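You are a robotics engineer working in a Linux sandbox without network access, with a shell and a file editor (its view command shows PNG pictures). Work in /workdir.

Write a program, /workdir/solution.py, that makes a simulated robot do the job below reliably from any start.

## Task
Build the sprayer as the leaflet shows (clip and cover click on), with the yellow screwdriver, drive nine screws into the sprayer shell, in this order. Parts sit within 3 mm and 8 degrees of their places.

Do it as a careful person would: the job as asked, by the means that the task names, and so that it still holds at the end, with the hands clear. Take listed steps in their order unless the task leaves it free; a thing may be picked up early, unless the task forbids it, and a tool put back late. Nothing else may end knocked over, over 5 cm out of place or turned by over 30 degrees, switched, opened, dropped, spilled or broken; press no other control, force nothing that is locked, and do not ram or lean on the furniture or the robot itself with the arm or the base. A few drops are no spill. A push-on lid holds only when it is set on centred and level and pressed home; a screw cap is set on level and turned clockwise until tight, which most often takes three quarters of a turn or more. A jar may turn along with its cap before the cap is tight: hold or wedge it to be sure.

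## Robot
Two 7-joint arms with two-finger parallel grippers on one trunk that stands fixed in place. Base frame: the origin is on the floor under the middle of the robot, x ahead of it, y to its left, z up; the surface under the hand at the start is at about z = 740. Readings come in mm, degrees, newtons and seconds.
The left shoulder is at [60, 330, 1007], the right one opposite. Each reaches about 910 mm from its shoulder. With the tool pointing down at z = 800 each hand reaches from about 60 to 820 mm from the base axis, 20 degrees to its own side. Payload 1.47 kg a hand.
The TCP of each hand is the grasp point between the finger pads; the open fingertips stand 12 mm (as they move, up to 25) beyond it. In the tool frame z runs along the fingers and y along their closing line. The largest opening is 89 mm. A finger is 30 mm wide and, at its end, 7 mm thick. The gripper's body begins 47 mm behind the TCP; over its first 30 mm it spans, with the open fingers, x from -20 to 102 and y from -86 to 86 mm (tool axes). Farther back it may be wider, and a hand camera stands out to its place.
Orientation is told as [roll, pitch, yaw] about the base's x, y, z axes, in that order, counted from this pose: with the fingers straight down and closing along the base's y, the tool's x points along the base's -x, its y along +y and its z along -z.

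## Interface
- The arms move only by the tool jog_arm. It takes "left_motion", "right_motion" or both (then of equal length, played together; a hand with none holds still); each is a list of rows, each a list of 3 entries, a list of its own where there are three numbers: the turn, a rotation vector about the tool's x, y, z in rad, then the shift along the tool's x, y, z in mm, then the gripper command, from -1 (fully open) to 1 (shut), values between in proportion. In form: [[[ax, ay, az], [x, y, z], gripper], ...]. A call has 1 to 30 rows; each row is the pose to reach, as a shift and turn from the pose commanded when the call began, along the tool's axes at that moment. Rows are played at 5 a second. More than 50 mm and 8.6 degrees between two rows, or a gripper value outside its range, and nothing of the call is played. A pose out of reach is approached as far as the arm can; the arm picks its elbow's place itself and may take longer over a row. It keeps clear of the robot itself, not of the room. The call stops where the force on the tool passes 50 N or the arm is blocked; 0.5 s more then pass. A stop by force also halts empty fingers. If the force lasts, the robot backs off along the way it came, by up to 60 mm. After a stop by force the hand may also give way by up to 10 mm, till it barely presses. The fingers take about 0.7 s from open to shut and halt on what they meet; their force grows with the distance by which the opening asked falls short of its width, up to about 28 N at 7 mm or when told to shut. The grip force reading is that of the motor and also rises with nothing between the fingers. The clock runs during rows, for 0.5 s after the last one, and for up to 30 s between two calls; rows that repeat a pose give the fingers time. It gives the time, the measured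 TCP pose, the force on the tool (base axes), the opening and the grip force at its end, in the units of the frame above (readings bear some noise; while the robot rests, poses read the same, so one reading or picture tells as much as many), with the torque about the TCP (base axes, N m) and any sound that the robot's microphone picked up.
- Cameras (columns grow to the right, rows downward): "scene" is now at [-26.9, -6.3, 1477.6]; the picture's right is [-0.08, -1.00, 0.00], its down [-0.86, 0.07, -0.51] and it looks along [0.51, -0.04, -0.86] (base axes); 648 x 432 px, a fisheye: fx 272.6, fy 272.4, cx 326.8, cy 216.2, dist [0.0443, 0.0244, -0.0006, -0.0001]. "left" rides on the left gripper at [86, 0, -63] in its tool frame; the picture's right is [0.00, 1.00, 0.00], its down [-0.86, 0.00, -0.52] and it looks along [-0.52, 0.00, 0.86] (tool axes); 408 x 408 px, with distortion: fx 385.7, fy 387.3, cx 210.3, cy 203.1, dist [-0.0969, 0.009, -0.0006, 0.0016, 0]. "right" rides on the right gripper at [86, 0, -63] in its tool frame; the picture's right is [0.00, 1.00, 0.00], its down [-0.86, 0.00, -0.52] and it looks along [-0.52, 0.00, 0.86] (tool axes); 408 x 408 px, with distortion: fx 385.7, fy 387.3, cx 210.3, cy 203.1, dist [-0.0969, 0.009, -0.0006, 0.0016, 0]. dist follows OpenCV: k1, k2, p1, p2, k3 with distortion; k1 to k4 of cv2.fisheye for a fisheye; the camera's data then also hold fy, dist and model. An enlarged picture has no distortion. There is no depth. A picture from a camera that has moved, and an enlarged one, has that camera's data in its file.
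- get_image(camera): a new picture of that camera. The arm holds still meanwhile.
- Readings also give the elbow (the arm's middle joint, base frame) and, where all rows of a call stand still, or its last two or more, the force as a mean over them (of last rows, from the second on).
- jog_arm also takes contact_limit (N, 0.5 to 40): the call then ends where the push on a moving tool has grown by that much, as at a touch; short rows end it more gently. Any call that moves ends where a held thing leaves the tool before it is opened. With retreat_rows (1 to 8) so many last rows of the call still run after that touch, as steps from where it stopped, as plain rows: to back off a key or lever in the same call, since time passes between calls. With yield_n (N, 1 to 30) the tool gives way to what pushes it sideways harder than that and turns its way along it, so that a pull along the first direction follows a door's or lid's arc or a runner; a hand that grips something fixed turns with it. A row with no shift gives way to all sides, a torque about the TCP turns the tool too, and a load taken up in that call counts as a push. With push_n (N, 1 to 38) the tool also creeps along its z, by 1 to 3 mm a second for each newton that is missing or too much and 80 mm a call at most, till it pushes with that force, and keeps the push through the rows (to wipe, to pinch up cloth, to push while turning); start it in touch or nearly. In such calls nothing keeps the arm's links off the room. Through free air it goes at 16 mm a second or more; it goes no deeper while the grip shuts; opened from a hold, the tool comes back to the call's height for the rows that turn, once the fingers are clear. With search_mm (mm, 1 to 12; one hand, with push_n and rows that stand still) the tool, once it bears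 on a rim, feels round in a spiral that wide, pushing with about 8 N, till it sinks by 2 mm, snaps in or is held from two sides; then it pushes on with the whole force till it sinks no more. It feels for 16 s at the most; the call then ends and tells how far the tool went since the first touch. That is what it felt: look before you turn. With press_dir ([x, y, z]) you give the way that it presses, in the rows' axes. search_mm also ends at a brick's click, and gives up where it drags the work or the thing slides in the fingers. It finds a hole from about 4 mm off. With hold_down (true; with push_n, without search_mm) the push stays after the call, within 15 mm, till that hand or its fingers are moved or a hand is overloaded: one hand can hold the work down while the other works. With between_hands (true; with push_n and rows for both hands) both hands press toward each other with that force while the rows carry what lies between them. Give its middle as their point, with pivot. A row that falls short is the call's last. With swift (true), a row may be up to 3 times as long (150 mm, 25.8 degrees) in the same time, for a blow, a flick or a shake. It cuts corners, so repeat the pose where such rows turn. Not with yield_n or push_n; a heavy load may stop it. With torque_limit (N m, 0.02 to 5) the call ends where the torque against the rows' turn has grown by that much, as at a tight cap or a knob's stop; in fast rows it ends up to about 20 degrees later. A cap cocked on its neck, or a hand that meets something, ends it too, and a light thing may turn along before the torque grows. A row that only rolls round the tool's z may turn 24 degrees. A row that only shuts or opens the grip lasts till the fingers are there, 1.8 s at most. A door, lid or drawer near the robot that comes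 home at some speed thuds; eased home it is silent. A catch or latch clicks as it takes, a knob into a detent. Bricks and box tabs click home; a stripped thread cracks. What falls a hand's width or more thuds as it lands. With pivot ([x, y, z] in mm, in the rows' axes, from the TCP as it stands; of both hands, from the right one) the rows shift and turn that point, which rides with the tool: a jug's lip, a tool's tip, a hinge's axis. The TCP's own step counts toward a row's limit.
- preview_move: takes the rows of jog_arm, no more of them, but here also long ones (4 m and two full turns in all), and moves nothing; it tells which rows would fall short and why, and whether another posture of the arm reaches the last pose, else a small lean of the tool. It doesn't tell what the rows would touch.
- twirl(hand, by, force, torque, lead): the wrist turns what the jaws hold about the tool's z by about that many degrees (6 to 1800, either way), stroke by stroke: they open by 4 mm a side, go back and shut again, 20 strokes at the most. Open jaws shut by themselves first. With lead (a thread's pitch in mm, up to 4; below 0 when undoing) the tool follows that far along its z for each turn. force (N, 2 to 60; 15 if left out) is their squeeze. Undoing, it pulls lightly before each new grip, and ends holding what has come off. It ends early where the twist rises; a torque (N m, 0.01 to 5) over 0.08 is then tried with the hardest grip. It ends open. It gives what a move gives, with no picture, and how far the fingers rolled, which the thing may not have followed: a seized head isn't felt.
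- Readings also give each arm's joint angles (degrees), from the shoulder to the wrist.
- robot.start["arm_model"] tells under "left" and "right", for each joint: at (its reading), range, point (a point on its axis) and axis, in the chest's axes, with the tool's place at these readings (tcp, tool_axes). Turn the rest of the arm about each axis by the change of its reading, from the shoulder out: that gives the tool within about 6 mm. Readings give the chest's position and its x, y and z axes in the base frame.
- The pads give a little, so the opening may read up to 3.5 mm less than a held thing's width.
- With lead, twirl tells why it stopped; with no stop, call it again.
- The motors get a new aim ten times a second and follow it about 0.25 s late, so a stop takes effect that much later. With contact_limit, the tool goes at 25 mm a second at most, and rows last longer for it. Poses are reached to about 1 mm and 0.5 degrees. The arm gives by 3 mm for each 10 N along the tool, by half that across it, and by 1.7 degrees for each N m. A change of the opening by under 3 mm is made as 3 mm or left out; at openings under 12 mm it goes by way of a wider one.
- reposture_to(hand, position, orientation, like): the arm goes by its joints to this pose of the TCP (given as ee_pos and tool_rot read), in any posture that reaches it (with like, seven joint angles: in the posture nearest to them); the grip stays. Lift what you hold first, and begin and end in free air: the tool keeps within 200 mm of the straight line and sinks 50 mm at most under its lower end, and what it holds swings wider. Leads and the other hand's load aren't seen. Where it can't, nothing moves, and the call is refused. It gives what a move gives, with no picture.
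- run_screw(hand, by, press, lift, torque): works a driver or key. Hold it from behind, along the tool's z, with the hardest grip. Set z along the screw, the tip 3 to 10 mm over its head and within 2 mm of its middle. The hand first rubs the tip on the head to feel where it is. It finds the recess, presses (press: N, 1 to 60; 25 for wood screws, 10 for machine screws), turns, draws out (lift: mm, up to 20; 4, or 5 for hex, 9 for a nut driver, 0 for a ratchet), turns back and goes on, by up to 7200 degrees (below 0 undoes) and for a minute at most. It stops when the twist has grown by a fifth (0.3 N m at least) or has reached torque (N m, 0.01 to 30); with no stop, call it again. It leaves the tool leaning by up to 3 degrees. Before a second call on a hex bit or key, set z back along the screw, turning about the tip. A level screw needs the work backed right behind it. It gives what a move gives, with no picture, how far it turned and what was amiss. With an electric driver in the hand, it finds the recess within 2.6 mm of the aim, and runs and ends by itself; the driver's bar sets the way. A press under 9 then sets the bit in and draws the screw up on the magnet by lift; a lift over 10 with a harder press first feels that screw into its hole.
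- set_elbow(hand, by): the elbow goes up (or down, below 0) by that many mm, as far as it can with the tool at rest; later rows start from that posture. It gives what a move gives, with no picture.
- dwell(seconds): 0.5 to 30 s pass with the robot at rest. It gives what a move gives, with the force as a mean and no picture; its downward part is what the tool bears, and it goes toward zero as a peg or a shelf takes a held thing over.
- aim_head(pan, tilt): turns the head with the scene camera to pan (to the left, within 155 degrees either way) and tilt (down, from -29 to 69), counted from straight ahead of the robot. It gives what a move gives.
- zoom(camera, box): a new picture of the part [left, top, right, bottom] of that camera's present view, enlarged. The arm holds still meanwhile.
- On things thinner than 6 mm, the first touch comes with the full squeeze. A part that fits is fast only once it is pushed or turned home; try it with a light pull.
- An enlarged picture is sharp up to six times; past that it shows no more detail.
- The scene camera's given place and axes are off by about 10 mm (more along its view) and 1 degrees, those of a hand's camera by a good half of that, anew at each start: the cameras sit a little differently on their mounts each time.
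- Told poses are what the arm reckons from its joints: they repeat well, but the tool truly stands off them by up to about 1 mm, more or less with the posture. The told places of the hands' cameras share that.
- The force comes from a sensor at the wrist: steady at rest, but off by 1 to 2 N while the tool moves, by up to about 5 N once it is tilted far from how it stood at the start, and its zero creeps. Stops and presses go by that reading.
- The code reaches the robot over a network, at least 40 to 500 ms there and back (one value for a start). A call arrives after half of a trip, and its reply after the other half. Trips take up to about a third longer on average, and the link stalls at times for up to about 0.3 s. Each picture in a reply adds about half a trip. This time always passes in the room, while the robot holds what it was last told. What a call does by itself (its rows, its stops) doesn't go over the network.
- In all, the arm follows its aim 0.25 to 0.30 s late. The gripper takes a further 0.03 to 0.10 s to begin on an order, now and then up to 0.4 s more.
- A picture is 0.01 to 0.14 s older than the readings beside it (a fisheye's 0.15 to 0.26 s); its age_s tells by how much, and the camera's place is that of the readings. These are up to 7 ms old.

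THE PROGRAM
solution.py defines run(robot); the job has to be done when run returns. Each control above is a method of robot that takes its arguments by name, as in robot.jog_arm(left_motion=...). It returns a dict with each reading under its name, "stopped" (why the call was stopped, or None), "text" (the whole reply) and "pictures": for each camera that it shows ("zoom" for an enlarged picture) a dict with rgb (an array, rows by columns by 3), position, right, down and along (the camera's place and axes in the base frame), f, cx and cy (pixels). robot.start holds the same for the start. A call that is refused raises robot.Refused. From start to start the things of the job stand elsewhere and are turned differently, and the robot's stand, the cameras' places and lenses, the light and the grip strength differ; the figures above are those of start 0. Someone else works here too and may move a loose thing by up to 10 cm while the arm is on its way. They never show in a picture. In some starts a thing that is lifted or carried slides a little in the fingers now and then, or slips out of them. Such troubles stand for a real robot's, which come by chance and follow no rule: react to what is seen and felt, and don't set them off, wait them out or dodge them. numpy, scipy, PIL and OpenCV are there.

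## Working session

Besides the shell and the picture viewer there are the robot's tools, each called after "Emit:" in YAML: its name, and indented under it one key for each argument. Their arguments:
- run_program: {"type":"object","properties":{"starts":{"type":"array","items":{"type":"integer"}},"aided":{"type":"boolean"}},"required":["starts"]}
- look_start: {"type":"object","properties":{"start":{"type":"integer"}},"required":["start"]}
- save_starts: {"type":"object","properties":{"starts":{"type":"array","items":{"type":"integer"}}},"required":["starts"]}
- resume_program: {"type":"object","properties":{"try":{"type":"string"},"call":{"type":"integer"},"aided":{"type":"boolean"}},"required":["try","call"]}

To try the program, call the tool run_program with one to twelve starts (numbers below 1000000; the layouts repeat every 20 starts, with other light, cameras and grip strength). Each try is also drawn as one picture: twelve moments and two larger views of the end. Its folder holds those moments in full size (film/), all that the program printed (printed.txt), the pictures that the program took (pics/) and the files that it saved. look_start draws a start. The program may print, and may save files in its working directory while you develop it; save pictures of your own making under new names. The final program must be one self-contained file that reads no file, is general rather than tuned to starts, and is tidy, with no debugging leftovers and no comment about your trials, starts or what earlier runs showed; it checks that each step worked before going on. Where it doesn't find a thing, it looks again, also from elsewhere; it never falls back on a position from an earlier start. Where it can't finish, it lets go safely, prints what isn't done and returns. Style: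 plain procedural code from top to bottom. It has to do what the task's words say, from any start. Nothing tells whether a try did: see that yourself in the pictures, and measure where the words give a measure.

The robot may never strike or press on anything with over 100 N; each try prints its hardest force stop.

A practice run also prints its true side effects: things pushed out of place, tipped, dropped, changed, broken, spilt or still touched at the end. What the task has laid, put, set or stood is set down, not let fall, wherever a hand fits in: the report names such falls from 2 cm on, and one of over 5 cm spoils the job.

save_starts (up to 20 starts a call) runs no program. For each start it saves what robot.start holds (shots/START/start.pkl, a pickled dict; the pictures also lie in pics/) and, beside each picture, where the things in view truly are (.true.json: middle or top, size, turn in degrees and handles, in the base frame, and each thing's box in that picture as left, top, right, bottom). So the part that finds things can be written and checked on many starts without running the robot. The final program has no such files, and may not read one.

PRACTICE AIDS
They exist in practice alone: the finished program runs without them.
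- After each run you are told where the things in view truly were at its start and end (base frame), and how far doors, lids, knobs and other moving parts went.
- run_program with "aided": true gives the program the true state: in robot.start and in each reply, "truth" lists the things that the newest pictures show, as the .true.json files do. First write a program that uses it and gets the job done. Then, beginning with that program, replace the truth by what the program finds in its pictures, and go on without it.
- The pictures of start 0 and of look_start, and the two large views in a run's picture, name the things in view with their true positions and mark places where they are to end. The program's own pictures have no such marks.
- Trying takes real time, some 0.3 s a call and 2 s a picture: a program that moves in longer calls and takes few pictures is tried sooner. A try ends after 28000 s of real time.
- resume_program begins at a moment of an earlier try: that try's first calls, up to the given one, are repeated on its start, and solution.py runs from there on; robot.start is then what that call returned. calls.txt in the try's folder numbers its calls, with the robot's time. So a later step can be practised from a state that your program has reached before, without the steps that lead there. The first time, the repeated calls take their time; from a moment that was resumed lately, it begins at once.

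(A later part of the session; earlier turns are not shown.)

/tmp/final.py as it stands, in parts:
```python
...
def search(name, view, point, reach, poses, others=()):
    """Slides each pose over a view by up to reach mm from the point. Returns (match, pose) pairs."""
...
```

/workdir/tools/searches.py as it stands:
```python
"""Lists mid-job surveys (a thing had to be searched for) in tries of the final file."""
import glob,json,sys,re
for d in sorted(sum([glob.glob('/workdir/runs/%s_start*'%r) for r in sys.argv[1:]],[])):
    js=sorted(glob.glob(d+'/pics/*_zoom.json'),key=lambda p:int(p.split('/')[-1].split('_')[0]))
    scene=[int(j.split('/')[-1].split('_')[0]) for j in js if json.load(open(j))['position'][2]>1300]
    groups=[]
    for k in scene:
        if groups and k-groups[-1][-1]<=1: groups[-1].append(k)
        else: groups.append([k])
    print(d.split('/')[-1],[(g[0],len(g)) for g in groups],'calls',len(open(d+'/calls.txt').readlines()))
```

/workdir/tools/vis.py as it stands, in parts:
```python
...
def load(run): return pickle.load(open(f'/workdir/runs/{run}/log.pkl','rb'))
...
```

```bash
cd /workdir; for d in runs/057_*; do echo $d $(wc -c < $d/printed.txt); done; cat runs/057_start429/printed.txt; python tools/searches.py 057
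```

```text
runs/057_start420 0
runs/057_start421 0
runs/057_start422 0
runs/057_start423 0
runs/057_start424 0
runs/057_start425 0
runs/057_start426 0
runs/057_start427 0
runs/057_start428 0
runs/057_start429 0
057_start420 [(6, 11), (94, 3), (98, 7)] calls 846
057_start421 [(10, 11), (98, 8), (107, 2)] calls 869
057_start422 [(7, 11), (95, 6), (102, 4), (184, 10)] calls 755
057_start423 [(6, 8), (15, 3), (98, 4), (103, 6), (529, 10)] calls 892
057_start424 [(8, 11), (95, 6), (102, 4)] calls 739
057_start425 [(7, 11), (90, 10), (499, 10)] calls 813
057_start426 [(7, 11), (90, 10), (179, 10), (490, 10)] calls 839
057_start427 [(7, 11), (97, 2), (100, 8)] calls 775
057_start428 [(9, 11), (94, 1), (96, 9)] calls 820
057_start429 [(8, 11), (96, 8), (105, 2), (154, 10)] calls 755
```

```bash
cd /workdir && cat src/15_models.py
```

```text
# ---------------------------------------------------------------- the sprayer
# Each part's axes are those of the shell once it is in: x towards the tip, y away from the grip, z up.

TABLE = 740.0
SHELL_MIDDLE = 31.65
NOSE = 91.0
LEAFLET = (420, 193, 265)
BOSSES = np.array([[-100, 81.5, 17.4], [-100, 38.5, 17.4], [-12, 79.5, 20.4], [98, 80.5, 17.6], [98, 39.5, 17.6],
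                   [-83, 20, 16.2], [-9, 20, 16.2], [-83, -81, 16.2], [-13, -81, 16.2]])
BOSS_GROUPS = [[0, 1, 5], [2, 6], [3, 4], [7, 8]]

ACROSS = turn(Z, 90)
SHAPES = {
    "motor": [lathe("black", [(-15.5, 11.4), (-14.9, 12), (-8.9, 12)]), lathe("steel", [(-8.9, 12), (14.1, 12), (15, 11.1)]),
              lathe("brass", [(16, 2.8), (17, 2.8)]), lathe("brass", [(17, 1), (20.2, 1)])],
    "head": [block("black", (-14, 7), (-13, 13), (-13, 13), 1.5), block("light", (7, 14), (-13, 13), (-13, 13), 1.4),
             solid("light", [[x, y, z] for x, y in ((-3.4, 6.4), (-3.4, -6.4), (4, 0)) for z in (12, 13.1)]),
             block("light", (-10.2, -3.4), (-2.2, 2.2), (12, 13.1))],
    "clip": [block("orange", (-6, 6), (-16, 16), (6, 8.5), 0.6)]
            + [solid("orange", [[x, side * y, z] for x in (-6, 6)
                                for y, z in ((12.6, 6), (15.8, 6), (15.8, -8.4), (13.6, -8.4), (12.6, -7))]) for side in (-1, 1)],
    "filter": [lathe("yellow", [(-15, 9.3), (-14.3, 9.9), (14.3, 9.9), (15, 9.3)]), lathe("light", [(-18, 2), (18, 2)])],
    "green": [block("green", (-17, 17), (-0.8, 0.8), (-15, 15)), block("light", (4, 10), (-5, -0.8), (-11, -4), 0.3),
              block("black", (-8, 2), (-2.5, -0.8), (-9, -1))]
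             + [block("brass", (x - 1.5, x + 1.5), (-0.9, -0.7), (8, 13)) for x in np.linspace(-12.5, 12.5, 6)],
    "jet": [lathe("brass", [(-11, 6.2), (-10.2, 7), (10.2, 7), (11, 6.2)]), lathe("brass", [(11, 3.1), (30.3, 3.1), (33, 1.8)])],
    "lamp": [block("blue", (-0.8, 0.8), (-16, 16), (1.5, 13))]
            + [block("blue", (-0.8, 0.8), (4.4 * side, 16 * side), (-13, 1.5)) for side in (-1, 1)]
            + [block("light", (0.8, 1.8), (y * side - 2, y * side + 2), (z - 2, z + 2))
               for y, z in ((4, 8), (9.5, 2), (8.5, -6)) for side in (-1, 1)],
    "black": [block("black", (-8, 8), (-2.25, 2.25), (-14, 13.7), 0.6), block("light", (-2.8, 2.8), (-2.5, 2.5), (-2.2, 14))],
    "red": [block("red", (-8, 8), (-2.25, 2.25), (-14, 13.7), 0.6), block("light", (-2.8, 2.8), (-2.5, 2.5), (-2.2, 14))],
    "cell": [lathe("purple", [(-32.3, 8), (-31.3, 9), (22.7, 9)], ACROSS), lathe("light", [(22.7, 9), (31.3, 9), (32.3, 8)], ACROSS)],
    "switch": [block("teal", (-10, 10), (-3.2, 3.2), (-10.5, 8.8), 0.4), block("light", (-3, 3), (-1.6, 1.6), (8.8, 10.6), 0.3)],
    "driver": [lathe("yellow", [(-91, 14), (-88, 17), (-77, 17)]), lathe("black", [(-77, 17), (-9, 17)]),
               lathe("yellow", [(-9, 17), (41, 17), (55, 8)]), lathe("light", [(55, 5.5), (60, 5.5), (65, 2)]),
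               lathe("light", [(65, 1.9), (91, 1.9)])],
    "holder": [lathe("black", [(-35, 34), (-29, 34)], turn(Y, -90)), lathe("black", [(-29, 22), (35, 22)], turn(Y, -90))],
    "cover": [arch("light", (-111, -94), 60, 30, -13.5, 24), arch("light", (-94, 2), 60, 32.5, -13.5, 27),
              arch("light", (2, 111), 60, 30, -13.5, 24), block("light", (-92, -56), (-80, 32), (-13.5, 6.5)),
              block("light", (-17, -2), (-80, 32), (-13.5, 6.5)), block("light", (-56, -17), (12, 32), (-13.5, 6.5)),
              solid("light", [[-47 + side * x, y, z] for side in (-1, 1) for z in (-13.5, 6.5)
                              for x, y in ((45, -72), (45, -80), (43.5, -86), (39, -90.5), (33, -92))])],
}
WELLS = np.column_stack([BOSSES[:, :2], [7.5, 7.5, 10.5, 7.5, 7.5, 6.5, 6.5, 6.5, 6.5]])

# The cover has next to no play towards the shell's nose piece, so it is set on a little to the rear.
COVER_LEAD_IN = (-0.6, 0, 0)
WELL_DEPTH = 8.0
WELL_ORDER = [6, 8, 7, 5, 1, 0, 2, 3, 4]
PRESS_POINTS = {"clip": [(0, 0, 8.5)] * 3, "cover": [(-20, 60, 13.5), (-40, 24, 6.5), (20, 60, 10.5)]}

# Where each part sits in the shell, in the order of the leaflet, and where it waits on the parts board.
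SEATS = {"motor": (-76.5, 60, 7), "head": (-41.1, 60, 7), "clip": (-76.5, 60, 12.5), "filter": (38.9, 60, 7),
         "green": (-2.2, 60, 5.7), "jet": (72.9, 60, 7), "lamp": (90.4, 60, 9.5), "black": (-75.2, -65.8, 5.4),
         "red": (-75.2, 5.9, 5.4), "cell": (-75.2, -30, 8.8), "switch": (-37.2, 21.4, 8.8), "cover": (0, 0, 19.5)}
UNLATCHED = [name for name in SEATS if name not in ("motor", "clip", "cover")]
CRADLES = {"motor": (-68, 78, 14), "filter": (-68, 11, 12), "green": (68, 78, 17), "jet": (-8, 11, 9), "lamp": (72, 11, 15),
           "red": (-22, -37, 16), "black": (-22, -87, 16), "cell": (-78, -63.5, 11)}

SHAPES["board"] = [block("light", (-110, 110), (-112.5, 112.5), (-6, 0))] + [
    piece for pose, rows in (
        (shift(-68, 78, 0), posts(12.8, 12.2, 14.5, 12)), (shift(0, 78, 0), posts(11.2, 13.2, 15.6, 11)),
        (shift(68, 78, 0), posts(14.2, 1, 3, 11)), (shift(-68, 11, 0), posts(12.3, 10.2, 12.7, 11)),
        (shift(-8, 11, 0), posts(8.3, 7.2, 9.7, 8.5)), (shift(72, 11, 0) @ ACROSS, posts(13.3, 1, 3, 11)),
        (shift(-22, -37, 0), posts(5, 2.6, 4.5, 11)), (shift(-22, -87, 0), posts(5, 2.6, 4.5, 11)),
        (shift(-78, -63.5, 0) @ ACROSS, posts(29.8, 9.2, 11.8, 10.5)), (shift(28, -60, 0), posts(7, 3.3, 5.3, 11)))
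    for piece in ribs(rows, pose, 0)]
SHAPES["shell"] = ribs([
    (-111, 111, 34, 86, -4), (-111, 111, 84, 92.5, 6), (-111, 111, 27, 36, 6), (-111, -106, 29, 91, 6), (106, 111, 29, 91, 6),
    (111, 118, 36, 84, 16), (45, 75, 17, 34, 20), (-93, -2, -91, 30, -4), (-93, -89.5, -91, 30, 6), (-5.5, -2, -91, 30, 6),
    (-93, -2, -91, -87.5, 6), (-60.5, -56.5, -72, 14, 6), (-18, -14, -72, 14, 6), (-58, -16, 12, 16.5, 6), (-58, -16, -74, -70, 6),
    (-43.5, -37, 84, 87, 11), (46.5, 53, 84, 87, 11), (21.5, 28, 33, 36, 11), (-90, -87, -76.5, -70, 11),
    (-49, -42, -88, -85, 11), (-8.5, -5, -32, -25, 11),
    (-94.3, -92, 54, 66, 4), (-61, -55, 54, 66, 4), (-27, -15, 54, 66, 5), (10.5, 24, 54, 66, 5), (54, 62, 54, 66, 4),
    (84, 86.2, 54, 66, 3), (-85, -68, 73, 77, 5), (-85, -68, 43, 47, 5), (87.5, 93.4, 71.9, 78.2, 9), (87.5, 93.4, 41.8, 48.1, 9),
    (-85.5, -65, 1.5, 10.2, 5), (-85.5, -65, -70.2, -61.5, 5), (-49.5, -25, 16, 27, 6)], np.eye(4), -20) + [
    piece for pose, rows in (
        (shift(-76.5, 60, 0), posts(12.8, 12.2, 14.8, 6) + posts(7, 12.9, 17, 9)), (shift(-41.1, 60, 0), posts(11.2, 13.2, 15.8, 3)),
        (shift(38.9, 60, 0), posts(12.3, 10.2, 12.8, 6)), (shift(72.9, 60, 0), posts(8.3, 7.2, 9.8, 7)),
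        (shift(-75.2, -30, 0) @ ACROSS, posts(29.8, 9.2, 12, 9)))
    for piece in ribs(rows, pose, -20)] + [
    lathe("light", [(-20, 2.7), (z + 0.5, 2.7)], shift(x, y, 0) @ turn(Y, -90)) for x, y, z in BOSSES]
STOPS = ribs([(*row, 5.2) for row in (
    (-121, -111.3, 45.2, 74.8), (113.2, 122.8, 45.5, 75), (-69.7, -40.2, 93.1, 102.9), (60.4, 90.1, 92.3, 101.9),
    (82.4, 105, 18.6, 28.9), (-103, -93.5, -64.7, -40.2), (-1.6, 8.5, -64.7, -40.2), (-59.5, -30.1, -102, -92.3))],
    np.eye(4), -25.5, "black")
SHAPES["nest"] = ribs([(-127.4, 127.8, -107.4, 110, -25.5)], np.eye(4), -SHELL_MIDDLE) + STOPS + ribs(
    [(-84.7, -75.2, 48.3, 71.7, -20.2), (85.3, 94.8, 48.4, 71.9, -20.2), (-84.6, -9.8, -87.7, -76.2, -14.5)], np.eye(4), -25.5, "black")

# The two halves of the housing are recognised by their screw holes.
MARKS = {"shell": BOSSES, "cover": WELLS}
HOLE_RADII = {"shell": 1.0, "cover": 3.2}

# Along which of its axes the fingers may close on a thing, and how wide it is there.
GRIPS = {"motor": [(X, 30.5), (Y, 24)], "head": [(Y, 26), (X, 28), (Z, 26)], "clip": [(X, 12), (Y, 31.6)],
         "filter": [(X, 30), (Y, 19.8)], "green": [(Y, 1.6), (X, 34), (Z, 30)], "jet": [(Y, 14)],
         "lamp": [(X, 1.6), (Y, 32), (Z, 26)], "black": [(Y, 4.5), (X, 16), (Z, 28)], "red": [(Y, 4.5), (X, 16), (Z, 28)],
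         "cell": [(X, 18)], "switch": [(Y, 6.4), (X, 20)], "driver": [(Y, 34)], "cover": [(X, 15)], "shell": [(X, 15)]}

# A circuit board that has fallen flat is pinched by its edges, with the fingertips on the bench; there it counts as this thick.
SLABS = {"green": [block("green", (-17, 17), (-3, 3), (-15, 15))], "lamp": [block("blue", (-3, 3), (-16, 16), (-13, 13))]}

# The big things are taken by a piece near their centre of weight: the grip's front bar, and the driver's waist.
HANDLES = {"cover": ([block("light", (-7.5, 7.5), (-16, 16), (-10, 10))], (-9.5, -20, -3.5)),
           "shell": ([block("light", (-7.5, 7.5), (-16, 16), (-9, 10))], (-9.5, -20, -4)), "driver": ([], (-20, 0, 0))}
FIXTURES = ("shell", "nest", "holder", "driver", "cover")
ROLL_AXES = {"motor": X, "filter": X, "jet": X, "cell": Y, "driver": X}
REVERSIBLE = ("clip", "switch", "filter", "black", "red")

# Turns after which a part shows the same outline, so that only its button or its arrow tells them apart.
LOOKALIKES = {"switch": [shift(0, 0, -0.85) @ turn(Y, angle) @ shift(0, 0, 0.85) for angle in (90, 180, 270)],
              "head": [turn(X, angle) for angle in (90, 180, 270)]}

# The ways in which a thing can lie: as in the shell, on an end, on a side, or upside down.
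UPRIGHT, OVER = np.eye(4), turn(X, 180)
ON_REAR, ON_FRONT, ON_LEFT, ON_RIGHT = turn(Y, -90), turn(Y, 90), turn(X, -90), turn(X, 90)
LIES = {
    "motor": [UPRIGHT, ON_REAR, ON_FRONT], "filter": [UPRIGHT, ON_REAR], "jet": [UPRIGHT, ON_REAR], "cell": [UPRIGHT],
    "head": [UPRIGHT, ON_LEFT, ON_RIGHT, OVER, ON_REAR, ON_FRONT], "clip": [UPRIGHT, ON_REAR, OVER, ON_LEFT],
    "green": [UPRIGHT, ON_LEFT, turn(X, 102), turn(Y, -10) @ ON_RIGHT], "lamp": [UPRIGHT, ON_REAR, ON_FRONT],
    "black": [UPRIGHT, ON_LEFT, ON_REAR, OVER], "red": [UPRIGHT, ON_LEFT, ON_REAR, OVER],
    "switch": [UPRIGHT, ON_LEFT, ON_REAR], "driver": [UPRIGHT], "cover": [UPRIGHT], "shell": [], "holder": [UPRIGHT],
}
```

```bash
cd /workdir && ls runs/057_start429 runs/057_start429/film; ls runs/057_start429/pics | wc -l; cat tools/wells.py; cat /tmp/k1.py; cat tools/strip.py
```

```text
runs/057_start429:
calls.txt
film
film.png
pics
printed.txt
solution.py

runs/057_start429/film:
00_0s.png
01_33s.png
02_77s.png
03_121s.png
04_200s.png
05_282s.png
06_439s.png
07_604s.png
08_791s.png
09_928s.png
10_1083s.png
11_1244s.png
666
"""Last nine well pictures of each try -> /tmp/m.png ; last open-shell overview -> /tmp/n.png"""
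import cv2,glob,json,numpy as np,sys
ds=sorted(sum([glob.glob('/workdir/runs/%s_start*'%r) for r in sys.argv[1:]],[]))
rows=[]; inner=[]
for d in ds:
    js=sorted(glob.glob(d+'/pics/*_zoom.json'),key=lambda p:int(p.split('/')[-1].split('_')[0]))
    meta=[json.load(open(j)) for j in js]
    idx=[i for i,m in enumerate(meta) if m['f']>2000 and m['along'][2]<-0.93]
    ims=[]
    for i in idx[-9:]:
        im=cv2.imread(js[i].replace('.json','.png')); h=im.shape[0]
        ims.append(cv2.resize(im[h//4:3*h//4,h//4:3*h//4],(110,110),interpolation=cv2.INTER_AREA))
    while len(ims)<9: ims.append(np.zeros((110,110,3),np.uint8))
    lab=np.zeros((110,110,3),np.uint8); cv2.putText(lab,d.split('start')[-1],(5,50),0,0.8,(0,255,255),2); cv2.putText(lab,str(len(idx)),(5,90),0,0.6,(255,255,255),1)
    rows.append(np.hstack([lab]+ims))
    best=None
    for j,m in zip(js,meta):
        if m['position'][2]>1300 or m['f']>700: continue
        im=cv2.imread(j.replace('.json','.png')); hsv=cv2.cvtColor(im,cv2.COLOR_BGR2HSV)
        H,S,V=cv2.split(hsv)
        cnt=[((H>a)&(H<b)&(S>110)&(V>50)).sum() for a,b in((123,140),(8,16),(19,28),(58,80))]
        if min(cnt)>60 and cnt[2]<0.03*H.size: best=im
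    best=cv2.resize(best if best is not None else np.zeros((10,10,3),np.uint8),(400,400)); cv2.putText(best,d.split('start')[-1],(5,25),0,0.8,(0,255,255),2); inner.append(best)
cv2.imwrite('/tmp/m.png',np.vstack(rows))
while len(inner)%4: inner.append(inner[0]*0)
cv2.imwrite('/tmp/n.png',np.vstack([np.hstack(inner[k:k+4]) for k in range(0,len(inner),4)]))
import cv2,glob,numpy as np,sys
ims=[]
ds=sorted(sum([glob.glob('/workdir/runs/%s_start*'%r) for r in sys.argv[1:]],[]))
for d in ds:
    f=sorted(glob.glob(d+'/film/*.png'))
    if not f: continue
    im=cv2.imread(f[-1]); h,w=im.shape[:2]
    im=cv2.resize(im[int(h*.12):int(h*.68),int(w*.25):int(w*.85)],(260,162),interpolation=cv2.INTER_AREA)
    cv2.putText(im,d.split('/')[-1].replace('start',''),(2,14),0,0.5,(0,255,255),1,cv2.LINE_AA); ims.append(im)
while len(ims)%6: ims.append(ims[0]*0)
cv2.imwrite('/tmp/m.png',np.vstack([np.hstack(ims[k:k+6]) for k in range(0,len(ims),6)]))
"""strip.py RUNDIR from to [size cols]: hand-camera pictures in a range of numbers -> /tmp/m.png"""
import glob,json,sys,cv2,numpy as np
args=sys.argv[1:]; ims=[]; size,cols=130,12
while args:
    d,a,b=args[:3]; args=args[3:]
    js=sorted(glob.glob('/workdir/runs/'+d+'/pics/*_zoom.json'),key=lambda p:int(p.split('/')[-1].split('_')[0]))
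    for j in js:
        k=int(j.split('/')[-1].split('_')[0])
        if int(a)<=k<=int(b) and json.load(open(j))['position'][2]<1300:
            im=cv2.resize(cv2.imread(j.replace('.json','.png')),(size,size),interpolation=cv2.INTER_AREA)
            cv2.putText(im,d.split('start')[1]+':'+str(k),(2,12),0,0.42,(0,255,255),1,cv2.LINE_AA); ims.append(im)
    while len(ims)%cols: ims.append(ims[0]*0)
cv2.imwrite('/tmp/m.png',np.vstack([np.hstack(ims[k:k+cols]) for k in range(0,len(ims),cols)]))
```

```bash
cd /workdir && python tools/wells.py 057
```

```text
(no output)
```

View /tmp/m.png

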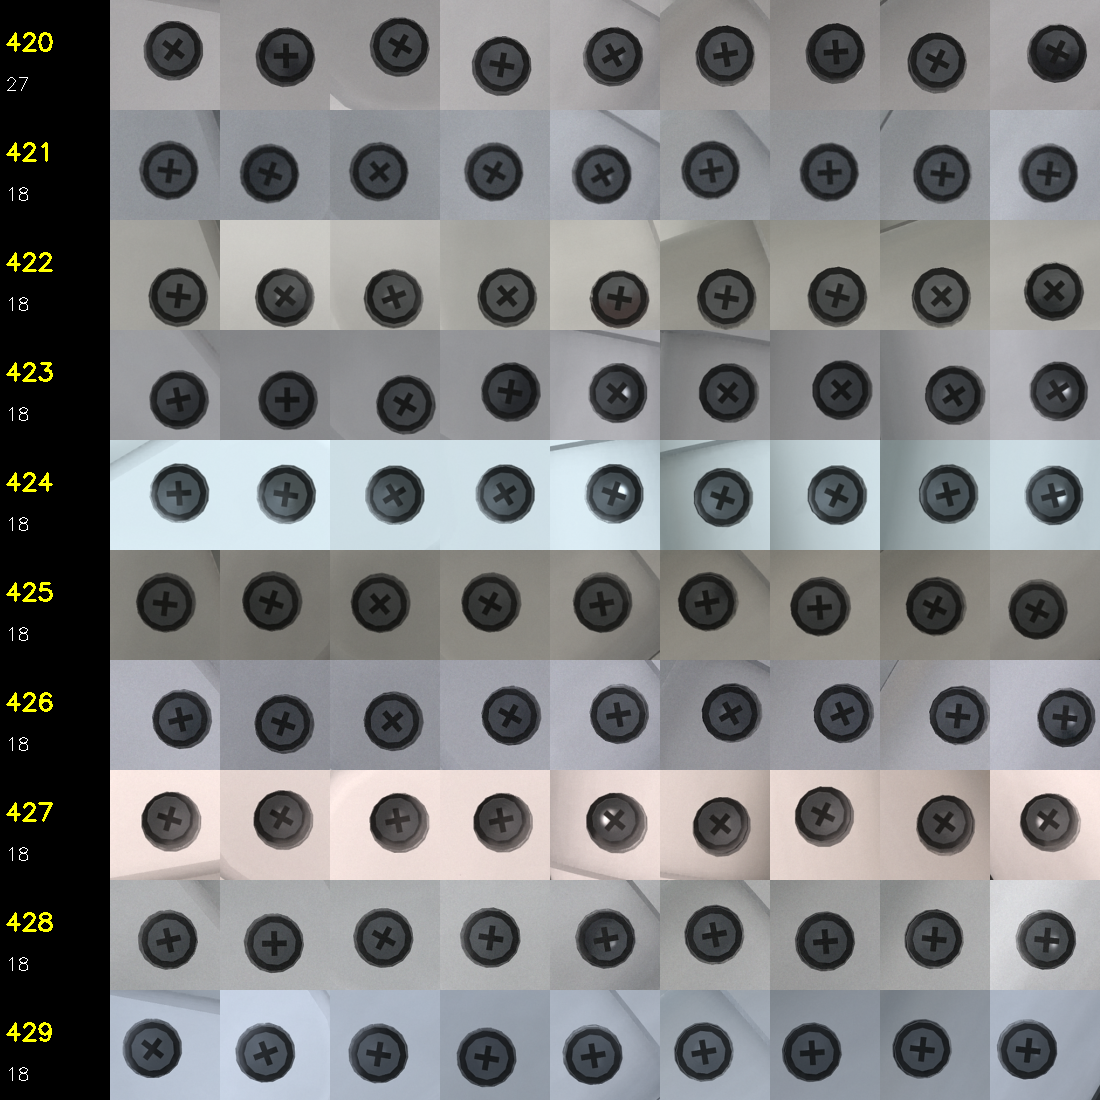

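View /tmp/n.png

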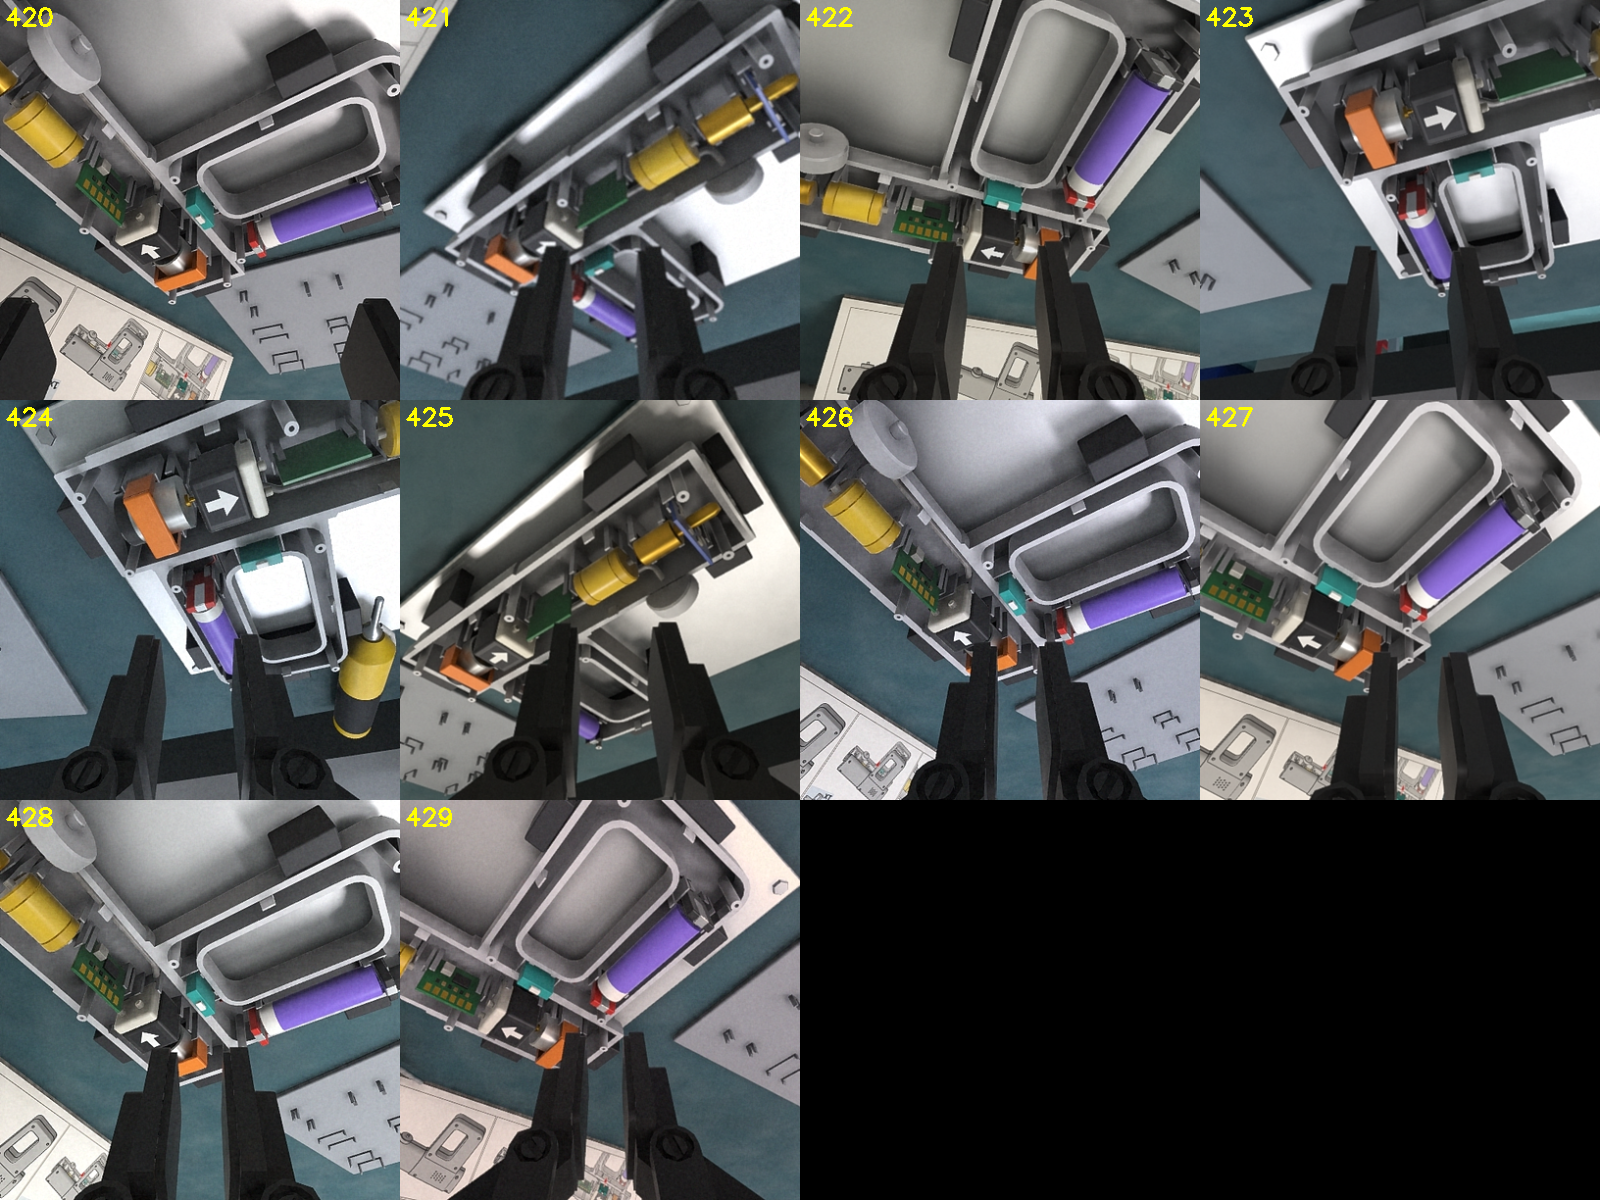

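```bash
cd /workdir && cat > /tmp/sw.py <<'E'
import cv2,glob,json,numpy as np,sys
rows=[]
for d in ['057_start429','057_start427','057_start425','057_start421']:
    js=sorted(glob.glob('/workdir/runs/'+d+'/pics/*_zoom.json'),key=lambda p:int(p.split('/')[-1].split('_')[0]))
    out=[]
    for j in js:
        m=json.load(open(j))
        if m['position'][2]>1300: continue
        im=cv2.imread(j.replace('.json','.png')); hsv=cv2.cvtColor(im,cv2.COLOR_BGR2HSV)
        H,S,V=cv2.split(hsv)
        mk=((H>78)&(H<95)&(S>140)&(V>90)).astype(np.uint8)
        n,l,st,c=cv2.connectedComponentsWithStats(mk)
        if n<2: continue
        k=1+st[1:,4].argmax()
        if st[k,4]<2500 or st[k,4]>40000: continue
        x,y=c[k].astype(int); r=int(max(st[k,2],st[k,3])*0.85)
        p=cv2.copyMakeBorder(im,r,r,r,r,0)[y:y+2*r,x:x+2*r]
        p=cv2.resize(p,(200,200),interpolation=cv2.INTER_AREA); cv2.putText(p,d[-3:]+':'+j.split('/')[-1].split('_')[0],(2,14),0,0.5,(0,255,255),1)
        out.append(p)
    if len(out)>7: out=[out[i] for i in np.linspace(0,len(out)-1,7).astype(int)]
    while len(out)<7: out.append(np.zeros((200,200,3),np.uint8))
    rows.append(np.hstack(out))
cv2.imwrite('/tmp/m.png',np.vstack(rows))
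E
python /tmp/sw.py; awk '{print}' runs/057_start423/calls.txt | head -5; python - <<'E'
import re
for s in (420,423):
    L=open(f'/workdir/runs/057_start{s}/calls.txt').read().split('\n')
    ts=[]
    for l in L:
        m=re.search(r'([\d.]+) ?s',l)
        if m: ts.append((float(m.group(1)),l))
    big=[(round(b[0]-a[0]),b[1][:80]) for a,b in zip(ts,ts[1:]) if b[0]-a[0]>14]
    print(s,big)
E
```

```text
1 3.2 s jog_arm
2 6.8 s jog_arm
3 8.4 s aim_head
4 8.8 s get_image
5 9.5 s zoom
420 [(16, '91 107.6 s jog_arm'), (19, '643 980.9 s jog_arm'), (20, '675 1053.2 s jog_arm'), (20, '681 1079.9 s jog_arm'), (23, '685 1106.9 s jog_arm'), (24, '846 1432.1 s jog_arm')]
423 [(17, '91 134.8 s jog_arm'), (23, '693 1263.0 s jog_arm'), (25, '892 1721.1 s jog_arm')]
```

View /tmp/m.png

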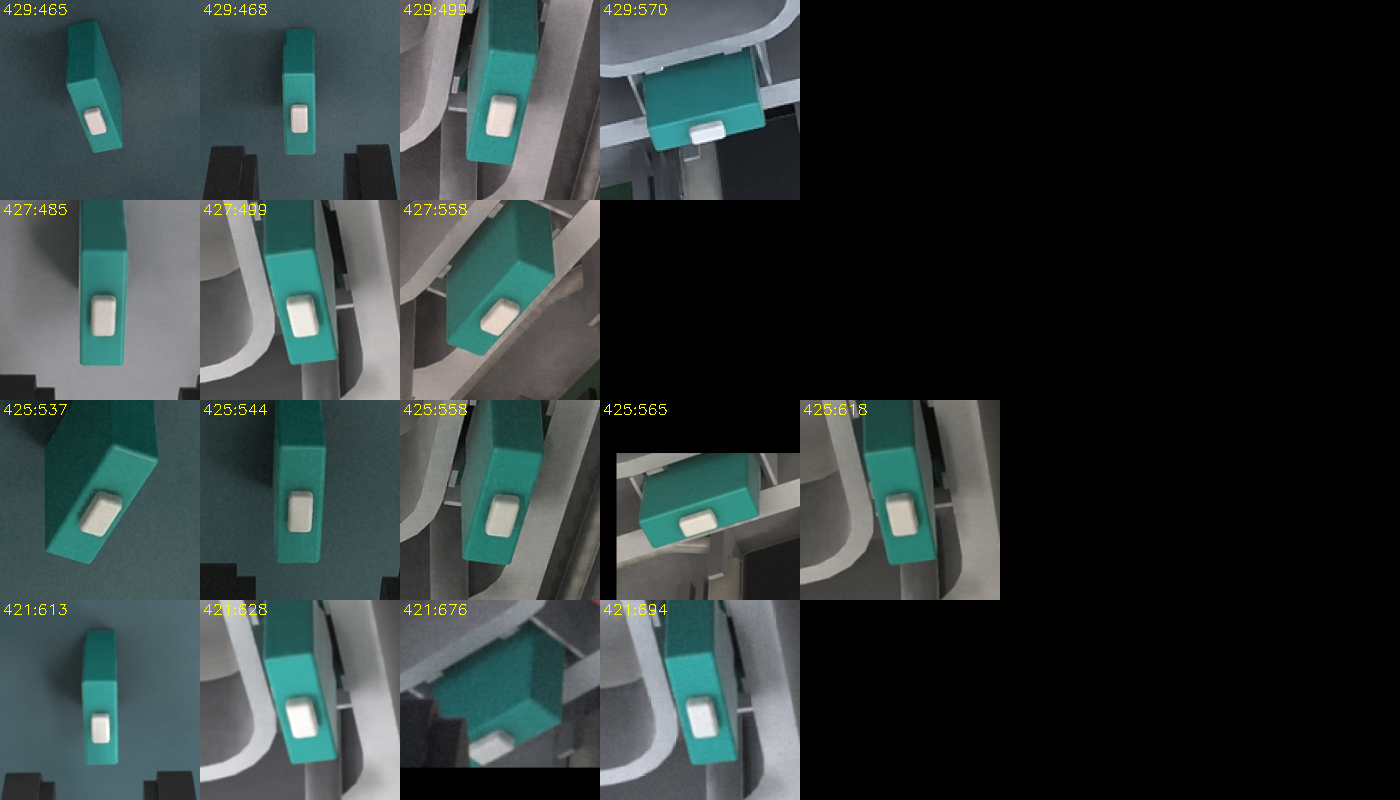

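```bash
cd /workdir && sed -n '/^def drive_screws/,$p' src/70_steps.py | head -5; sed -n '/screws$/,$p' src/70_steps.py | head -220; cat src/80_run.py
```

```text
def drive_screws():
    """Drives the screws that are still missing and lays the driver back. Returns whether there was nothing left to do."""
    wells = empty_wells()
    start = next(sightings("driver"))
    home = state.get("home", start)
# ---------------------------------------------------------------- the screws

def look_into(well):
    """Looks straight down a well. Returns how far off it is from where it was thought to be, and whether it has its screw.

    A screw's head shows as a disc in a dark ring, while an empty well darkens to its middle.
    """
    mouth = apply(state["things"]["cover"], WELLS[well])
    view = look_down(mouth, 180, 25)
    spots = find_wells(view, mouth) if view else []
    if not len(spots):
        raise Trouble("a well of the cover was not made out")
    middle = spots[np.linalg.norm(spots - project(view, mouth), axis=1).argmin()]
    rows, columns = np.indices(view["rgb"].shape[:2])
    image, contrasts = grey(view), []
    for across in np.arange(-0.6, 0.61, 0.2):
        for down in np.arange(-0.6, 0.61, 0.2):
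            out = np.hypot((columns - middle[0]) / scale_at(view, mouth) - across, (rows - middle[1]) / scale_at(view, mouth) - down)
            contrasts.append(1 - image[(out > 2.5) & (out < 2.75)].mean() / image[(out > 1.6) & (out < 2.1)].mean())
    say("  screw at", view["camera"], on_level(view, middle, mouth[2]) - mouth, view["pose"][2, 2])
    say("  screw contrast", well, max(contrasts))
    return on_level(view, middle, mouth[2]) - mouth, max(contrasts) > 0.15


def empty_wells():
    """The wells that have no screw. Corrects the place of the cover on the way."""
    offsets, screwed = zip(*map(look_into, WELL_ORDER))
    state["things"]["cover"] = shift(np.median(offsets, axis=0)) @ state["things"]["cover"]
    return [well for well, done in zip(WELL_ORDER, screwed) if not done]


def drive_screw(hand, well, yaw):
    """Finds a well with the driver's nose and pushes until the screw is in."""
    load = state[hand]["load"]
    for attempt, offset in enumerate(aims(hand, over_well(well, yaw, 15), 2)):
        mouth = shift(1.3 * offset) @ over_well(well, yaw, 0) @ load["hold"]
        home_in(hand, raised(mouth, 5))
        depth = 14 - lower(hand, raised(mouth, -14), 4, 3)
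        check_grip(hand)
        say("  well", well, attempt, "depth", depth)
        if 2.5 < depth < 12:
            play(hand, [state[hand]["aim"]] * 9, push_n=12, press_dir=(-tool(hand)[2, :3]).tolist())
            say("  pushed", tool(hand)[:3, 3] - mouth[:3, 3], reading(hand, "wrist_force"))
            load["hold"] = inverse(over_well(well, yaw, -WELL_DEPTH)) @ raised(mouth, tool(hand)[2, 3] - mouth[2, 3])
            lift(hand, 34)
            return
        lift(hand, 7 + max(depth, 0))
    raise Trouble("the driver does not find its way into a well")


def level_over_cover(hand, yaw):
    """Brings the driver level over the cover if the arm can, so that it is upright only well away from the bench's edge."""
    pose = shift(apply(state["things"]["cover"], [0, 20, 45])) @ turn(Z, yaw) @ state[hand]["load"]["hold"]
    say("  level", way_to(hand, pose) is not None)
    if postures(hand, pose)[1][0] > 0.1 and way_to(hand, pose) is not None:
        travel(hand, pose)


def drive_screws():
    """Drives the screws that are still missing and lays the driver back. Returns whether there was nothing left to do."""
    wells = empty_wells()
    start = next(sightings("driver"))
    home = state.get("home", start)
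    if not wells and gap(start, home)[0] < 25 and gap(start, home)[1] < 15:
        return True
    carry = plan_driver(home, bool(wells))
    hand = carry["hand"]
    state["things"]["driver"] = carry["start"]
    say(" plan driver", hand, carry["cost"], carry["yaw"], carry["hold"][:3, 3], carry["hold"][:3, 2], carry["goal"][:3, 3])
    pick("driver", carry)
    state["home"] = home
    if carry["yaw"] is not None:
        level_over_cover(hand, carry["yaw"])
        for well in wells:
            drive_screw(hand, well, carry["yaw"])
        level_over_cover(hand, carry["yaw"])
    place(hand, carry["goal"], False)
    state["things"]["driver"] = unrolled("driver", carry["goal"])
    return False


# ---------------------------------------------------------------- the job

def persist(step, *arguments):
    """Repeats a step for as long as it answers no or runs into trouble, after which the hands are first got clear."""
    reason, troubled, patience = "it did not come out right", False, 12
    while patience > 0:
        patience -= 1
        try:
            if troubled:
                recover()
            troubled = False
            if step(*arguments) in (None, True):
                return
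        except Exception as trouble:
            say("TROUBLE", trouble, state["reply"]["t"], "" if isinstance(trouble, Trouble) else "BUG " + traceback.format_exc())
            reason, troubled = trouble, True
            patience -= 4 * isinstance(trouble, Missing)
    raise Trouble(reason)


def take_step(name):
    """Does one step of the leaflet, with the checks that belong before it."""
    if name == "screws":
        persist(drive_screws)
    elif name in SEATS:
        if name == "cover":
            for part in UNLATCHED:
                persist(check_part, part)
        if name in ("filter", "cover"):
            persist(refit_shell)
        persist(fit_part, name)
    elif not in_seat("shell"):
        persist(refit_nest)
        persist(fit_part, "shell")
        state["things"]["shell"] = levelled(state["things"]["shell"])
        persist(refit_shell)


def run(robot):
    """Builds the sprayer, drives its screws and leaves the hands clear."""
    steps = ["shell", *SEATS, "screws"]
    try:
        begin(robot)
        persist(calibrate)
        persist(take_stock)
        for name in steps:
            checkpoint(name)
            take_step(name)
            state["done"].append(name)
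    except Trouble as trouble:
        say("FAILED", trouble)
        print(f"Stopped: {trouble}. Not done: {', '.join(name for name in steps if name not in state['done'])}.")
    try:
        persist(recover)
    except Trouble as trouble:
        say("FAILED", trouble)
        print(f"The hands could not be got clear: {trouble}.")
    say("DONE", state["done"][-1:], state["reply"]["t"], time.process_time())
```

```bash
cd /workdir && python tools/strip.py 057_start420 570 720; sed -n 590,720p runs/057_start420/calls.txt | awk '{printf "%s:%s:%s ", $1,$2,substr($4,1,3)}'
```

```text
590:897.2:jog 591:898.3:jog 592:899.7:jog 593:901.4:jog 594:901.6:zoo 595:901.9:zoo 596:902.2:zoo 597:902.5:zoo 598:906.1:jog 599:906.3:zoo 600:906.7:zoo 601:907.0:zoo 602:907.3:zoo 603:908.7:jog 604:913.7:jog 605:916.2:jog 606:917.1:jog 607:918.7:jog 608:923.4:jog 609:924.7:jog 610:926.8:jog 611:927.0:zoo 612:927.3:zoo 613:927.6:zoo 614:928.0:zoo 615:931.7:jog 616:931.9:zoo 617:932.2:zoo 618:932.5:zoo 619:932.8:zoo 620:934.9:jog 621:936.7:jog 622:936.9:zoo 623:938.8:jog 624:939.0:zoo 625:940.8:jog 626:941.0:zoo 627:943.1:jog 628:943.4:zoo 629:944.9:jog 630:945.1:zoo 631:946.8:jog 632:947.0:zoo 633:948.9:jog 634:949.2:zoo 635:951.1:jog 636:951.3:zoo 637:953.0:jog 638:953.2:zoo 639:956.9:jog 640:957.1:zoo 641:962.0:jog 642:962.2:zoo 643:980.9:jog 644:985.7:jog 645:987.6:jog 646:987.8:zoo 647:989.7:jog 648:994.8:jog 649:999.1:jog 650:1000.5:jog 651:1003.9:jog 652:1004.1:zoo 653:1005.7:jog 654:1007.8:rep 655:1009.3:jog 656:1009.5:zoo 657:1011.6:jog 658:1011.8:zoo 659:1013.9:jog 660:1014.1:zoo 661:1015.9:jog 662:1016.1:zoo 663:1018.1:jog 664:1018.3:zoo 665:1020.4:jog 666:1020.6:zoo 667:1022.9:jog 668:1023.1:zoo 669:1024.9:jog 670:1025.1:zoo 671:1028.5:jog 672:1028.7:zoo 673:1032.4:jog 674:1032.7:zoo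 675:1053.2:jog 676:1053.4:zoo 677:1055.5:jog 678:1055.7:zoo 679:1059.5:jog 680:1059.7:zoo 681:1079.9:jog 682:1080.1:zoo 683:1083.8:jog 684:1084.0:zoo 685:1106.9:jog 686:1108.7:jog 687:1108.9:zoo 688:1110.0:jog 689:1111.8:jog 690:1112.9:jog 691:1114.0:jog 692:1119.2:jog 693:1123.2:jog 694:1126.9:jog 695:1127.3:pre 696:1131.6:jog 697:1131.9:zoo 698:1132.2:zoo 699:1136.3:jog 700:1136.6:pre 701:1142.1:jog 702:1143.6:jog 703:1143.8:zoo 704:1144.1:zoo 705:1150.1:jog 706:1151.4:jog 707:1156.0:zoo 708:1157.1:jog 709:1159.3:jog 710:1161.8:jog 711:1163.1:jog 712:1164.8:jog 713:1165.0:zoo 714:1166.2:jog 715:1168.2:jog 716:1170.8:jog 717:1172.1:jog 718:1173.5:jog 719:1173.7:zoo 720:1174.3:pre 
```

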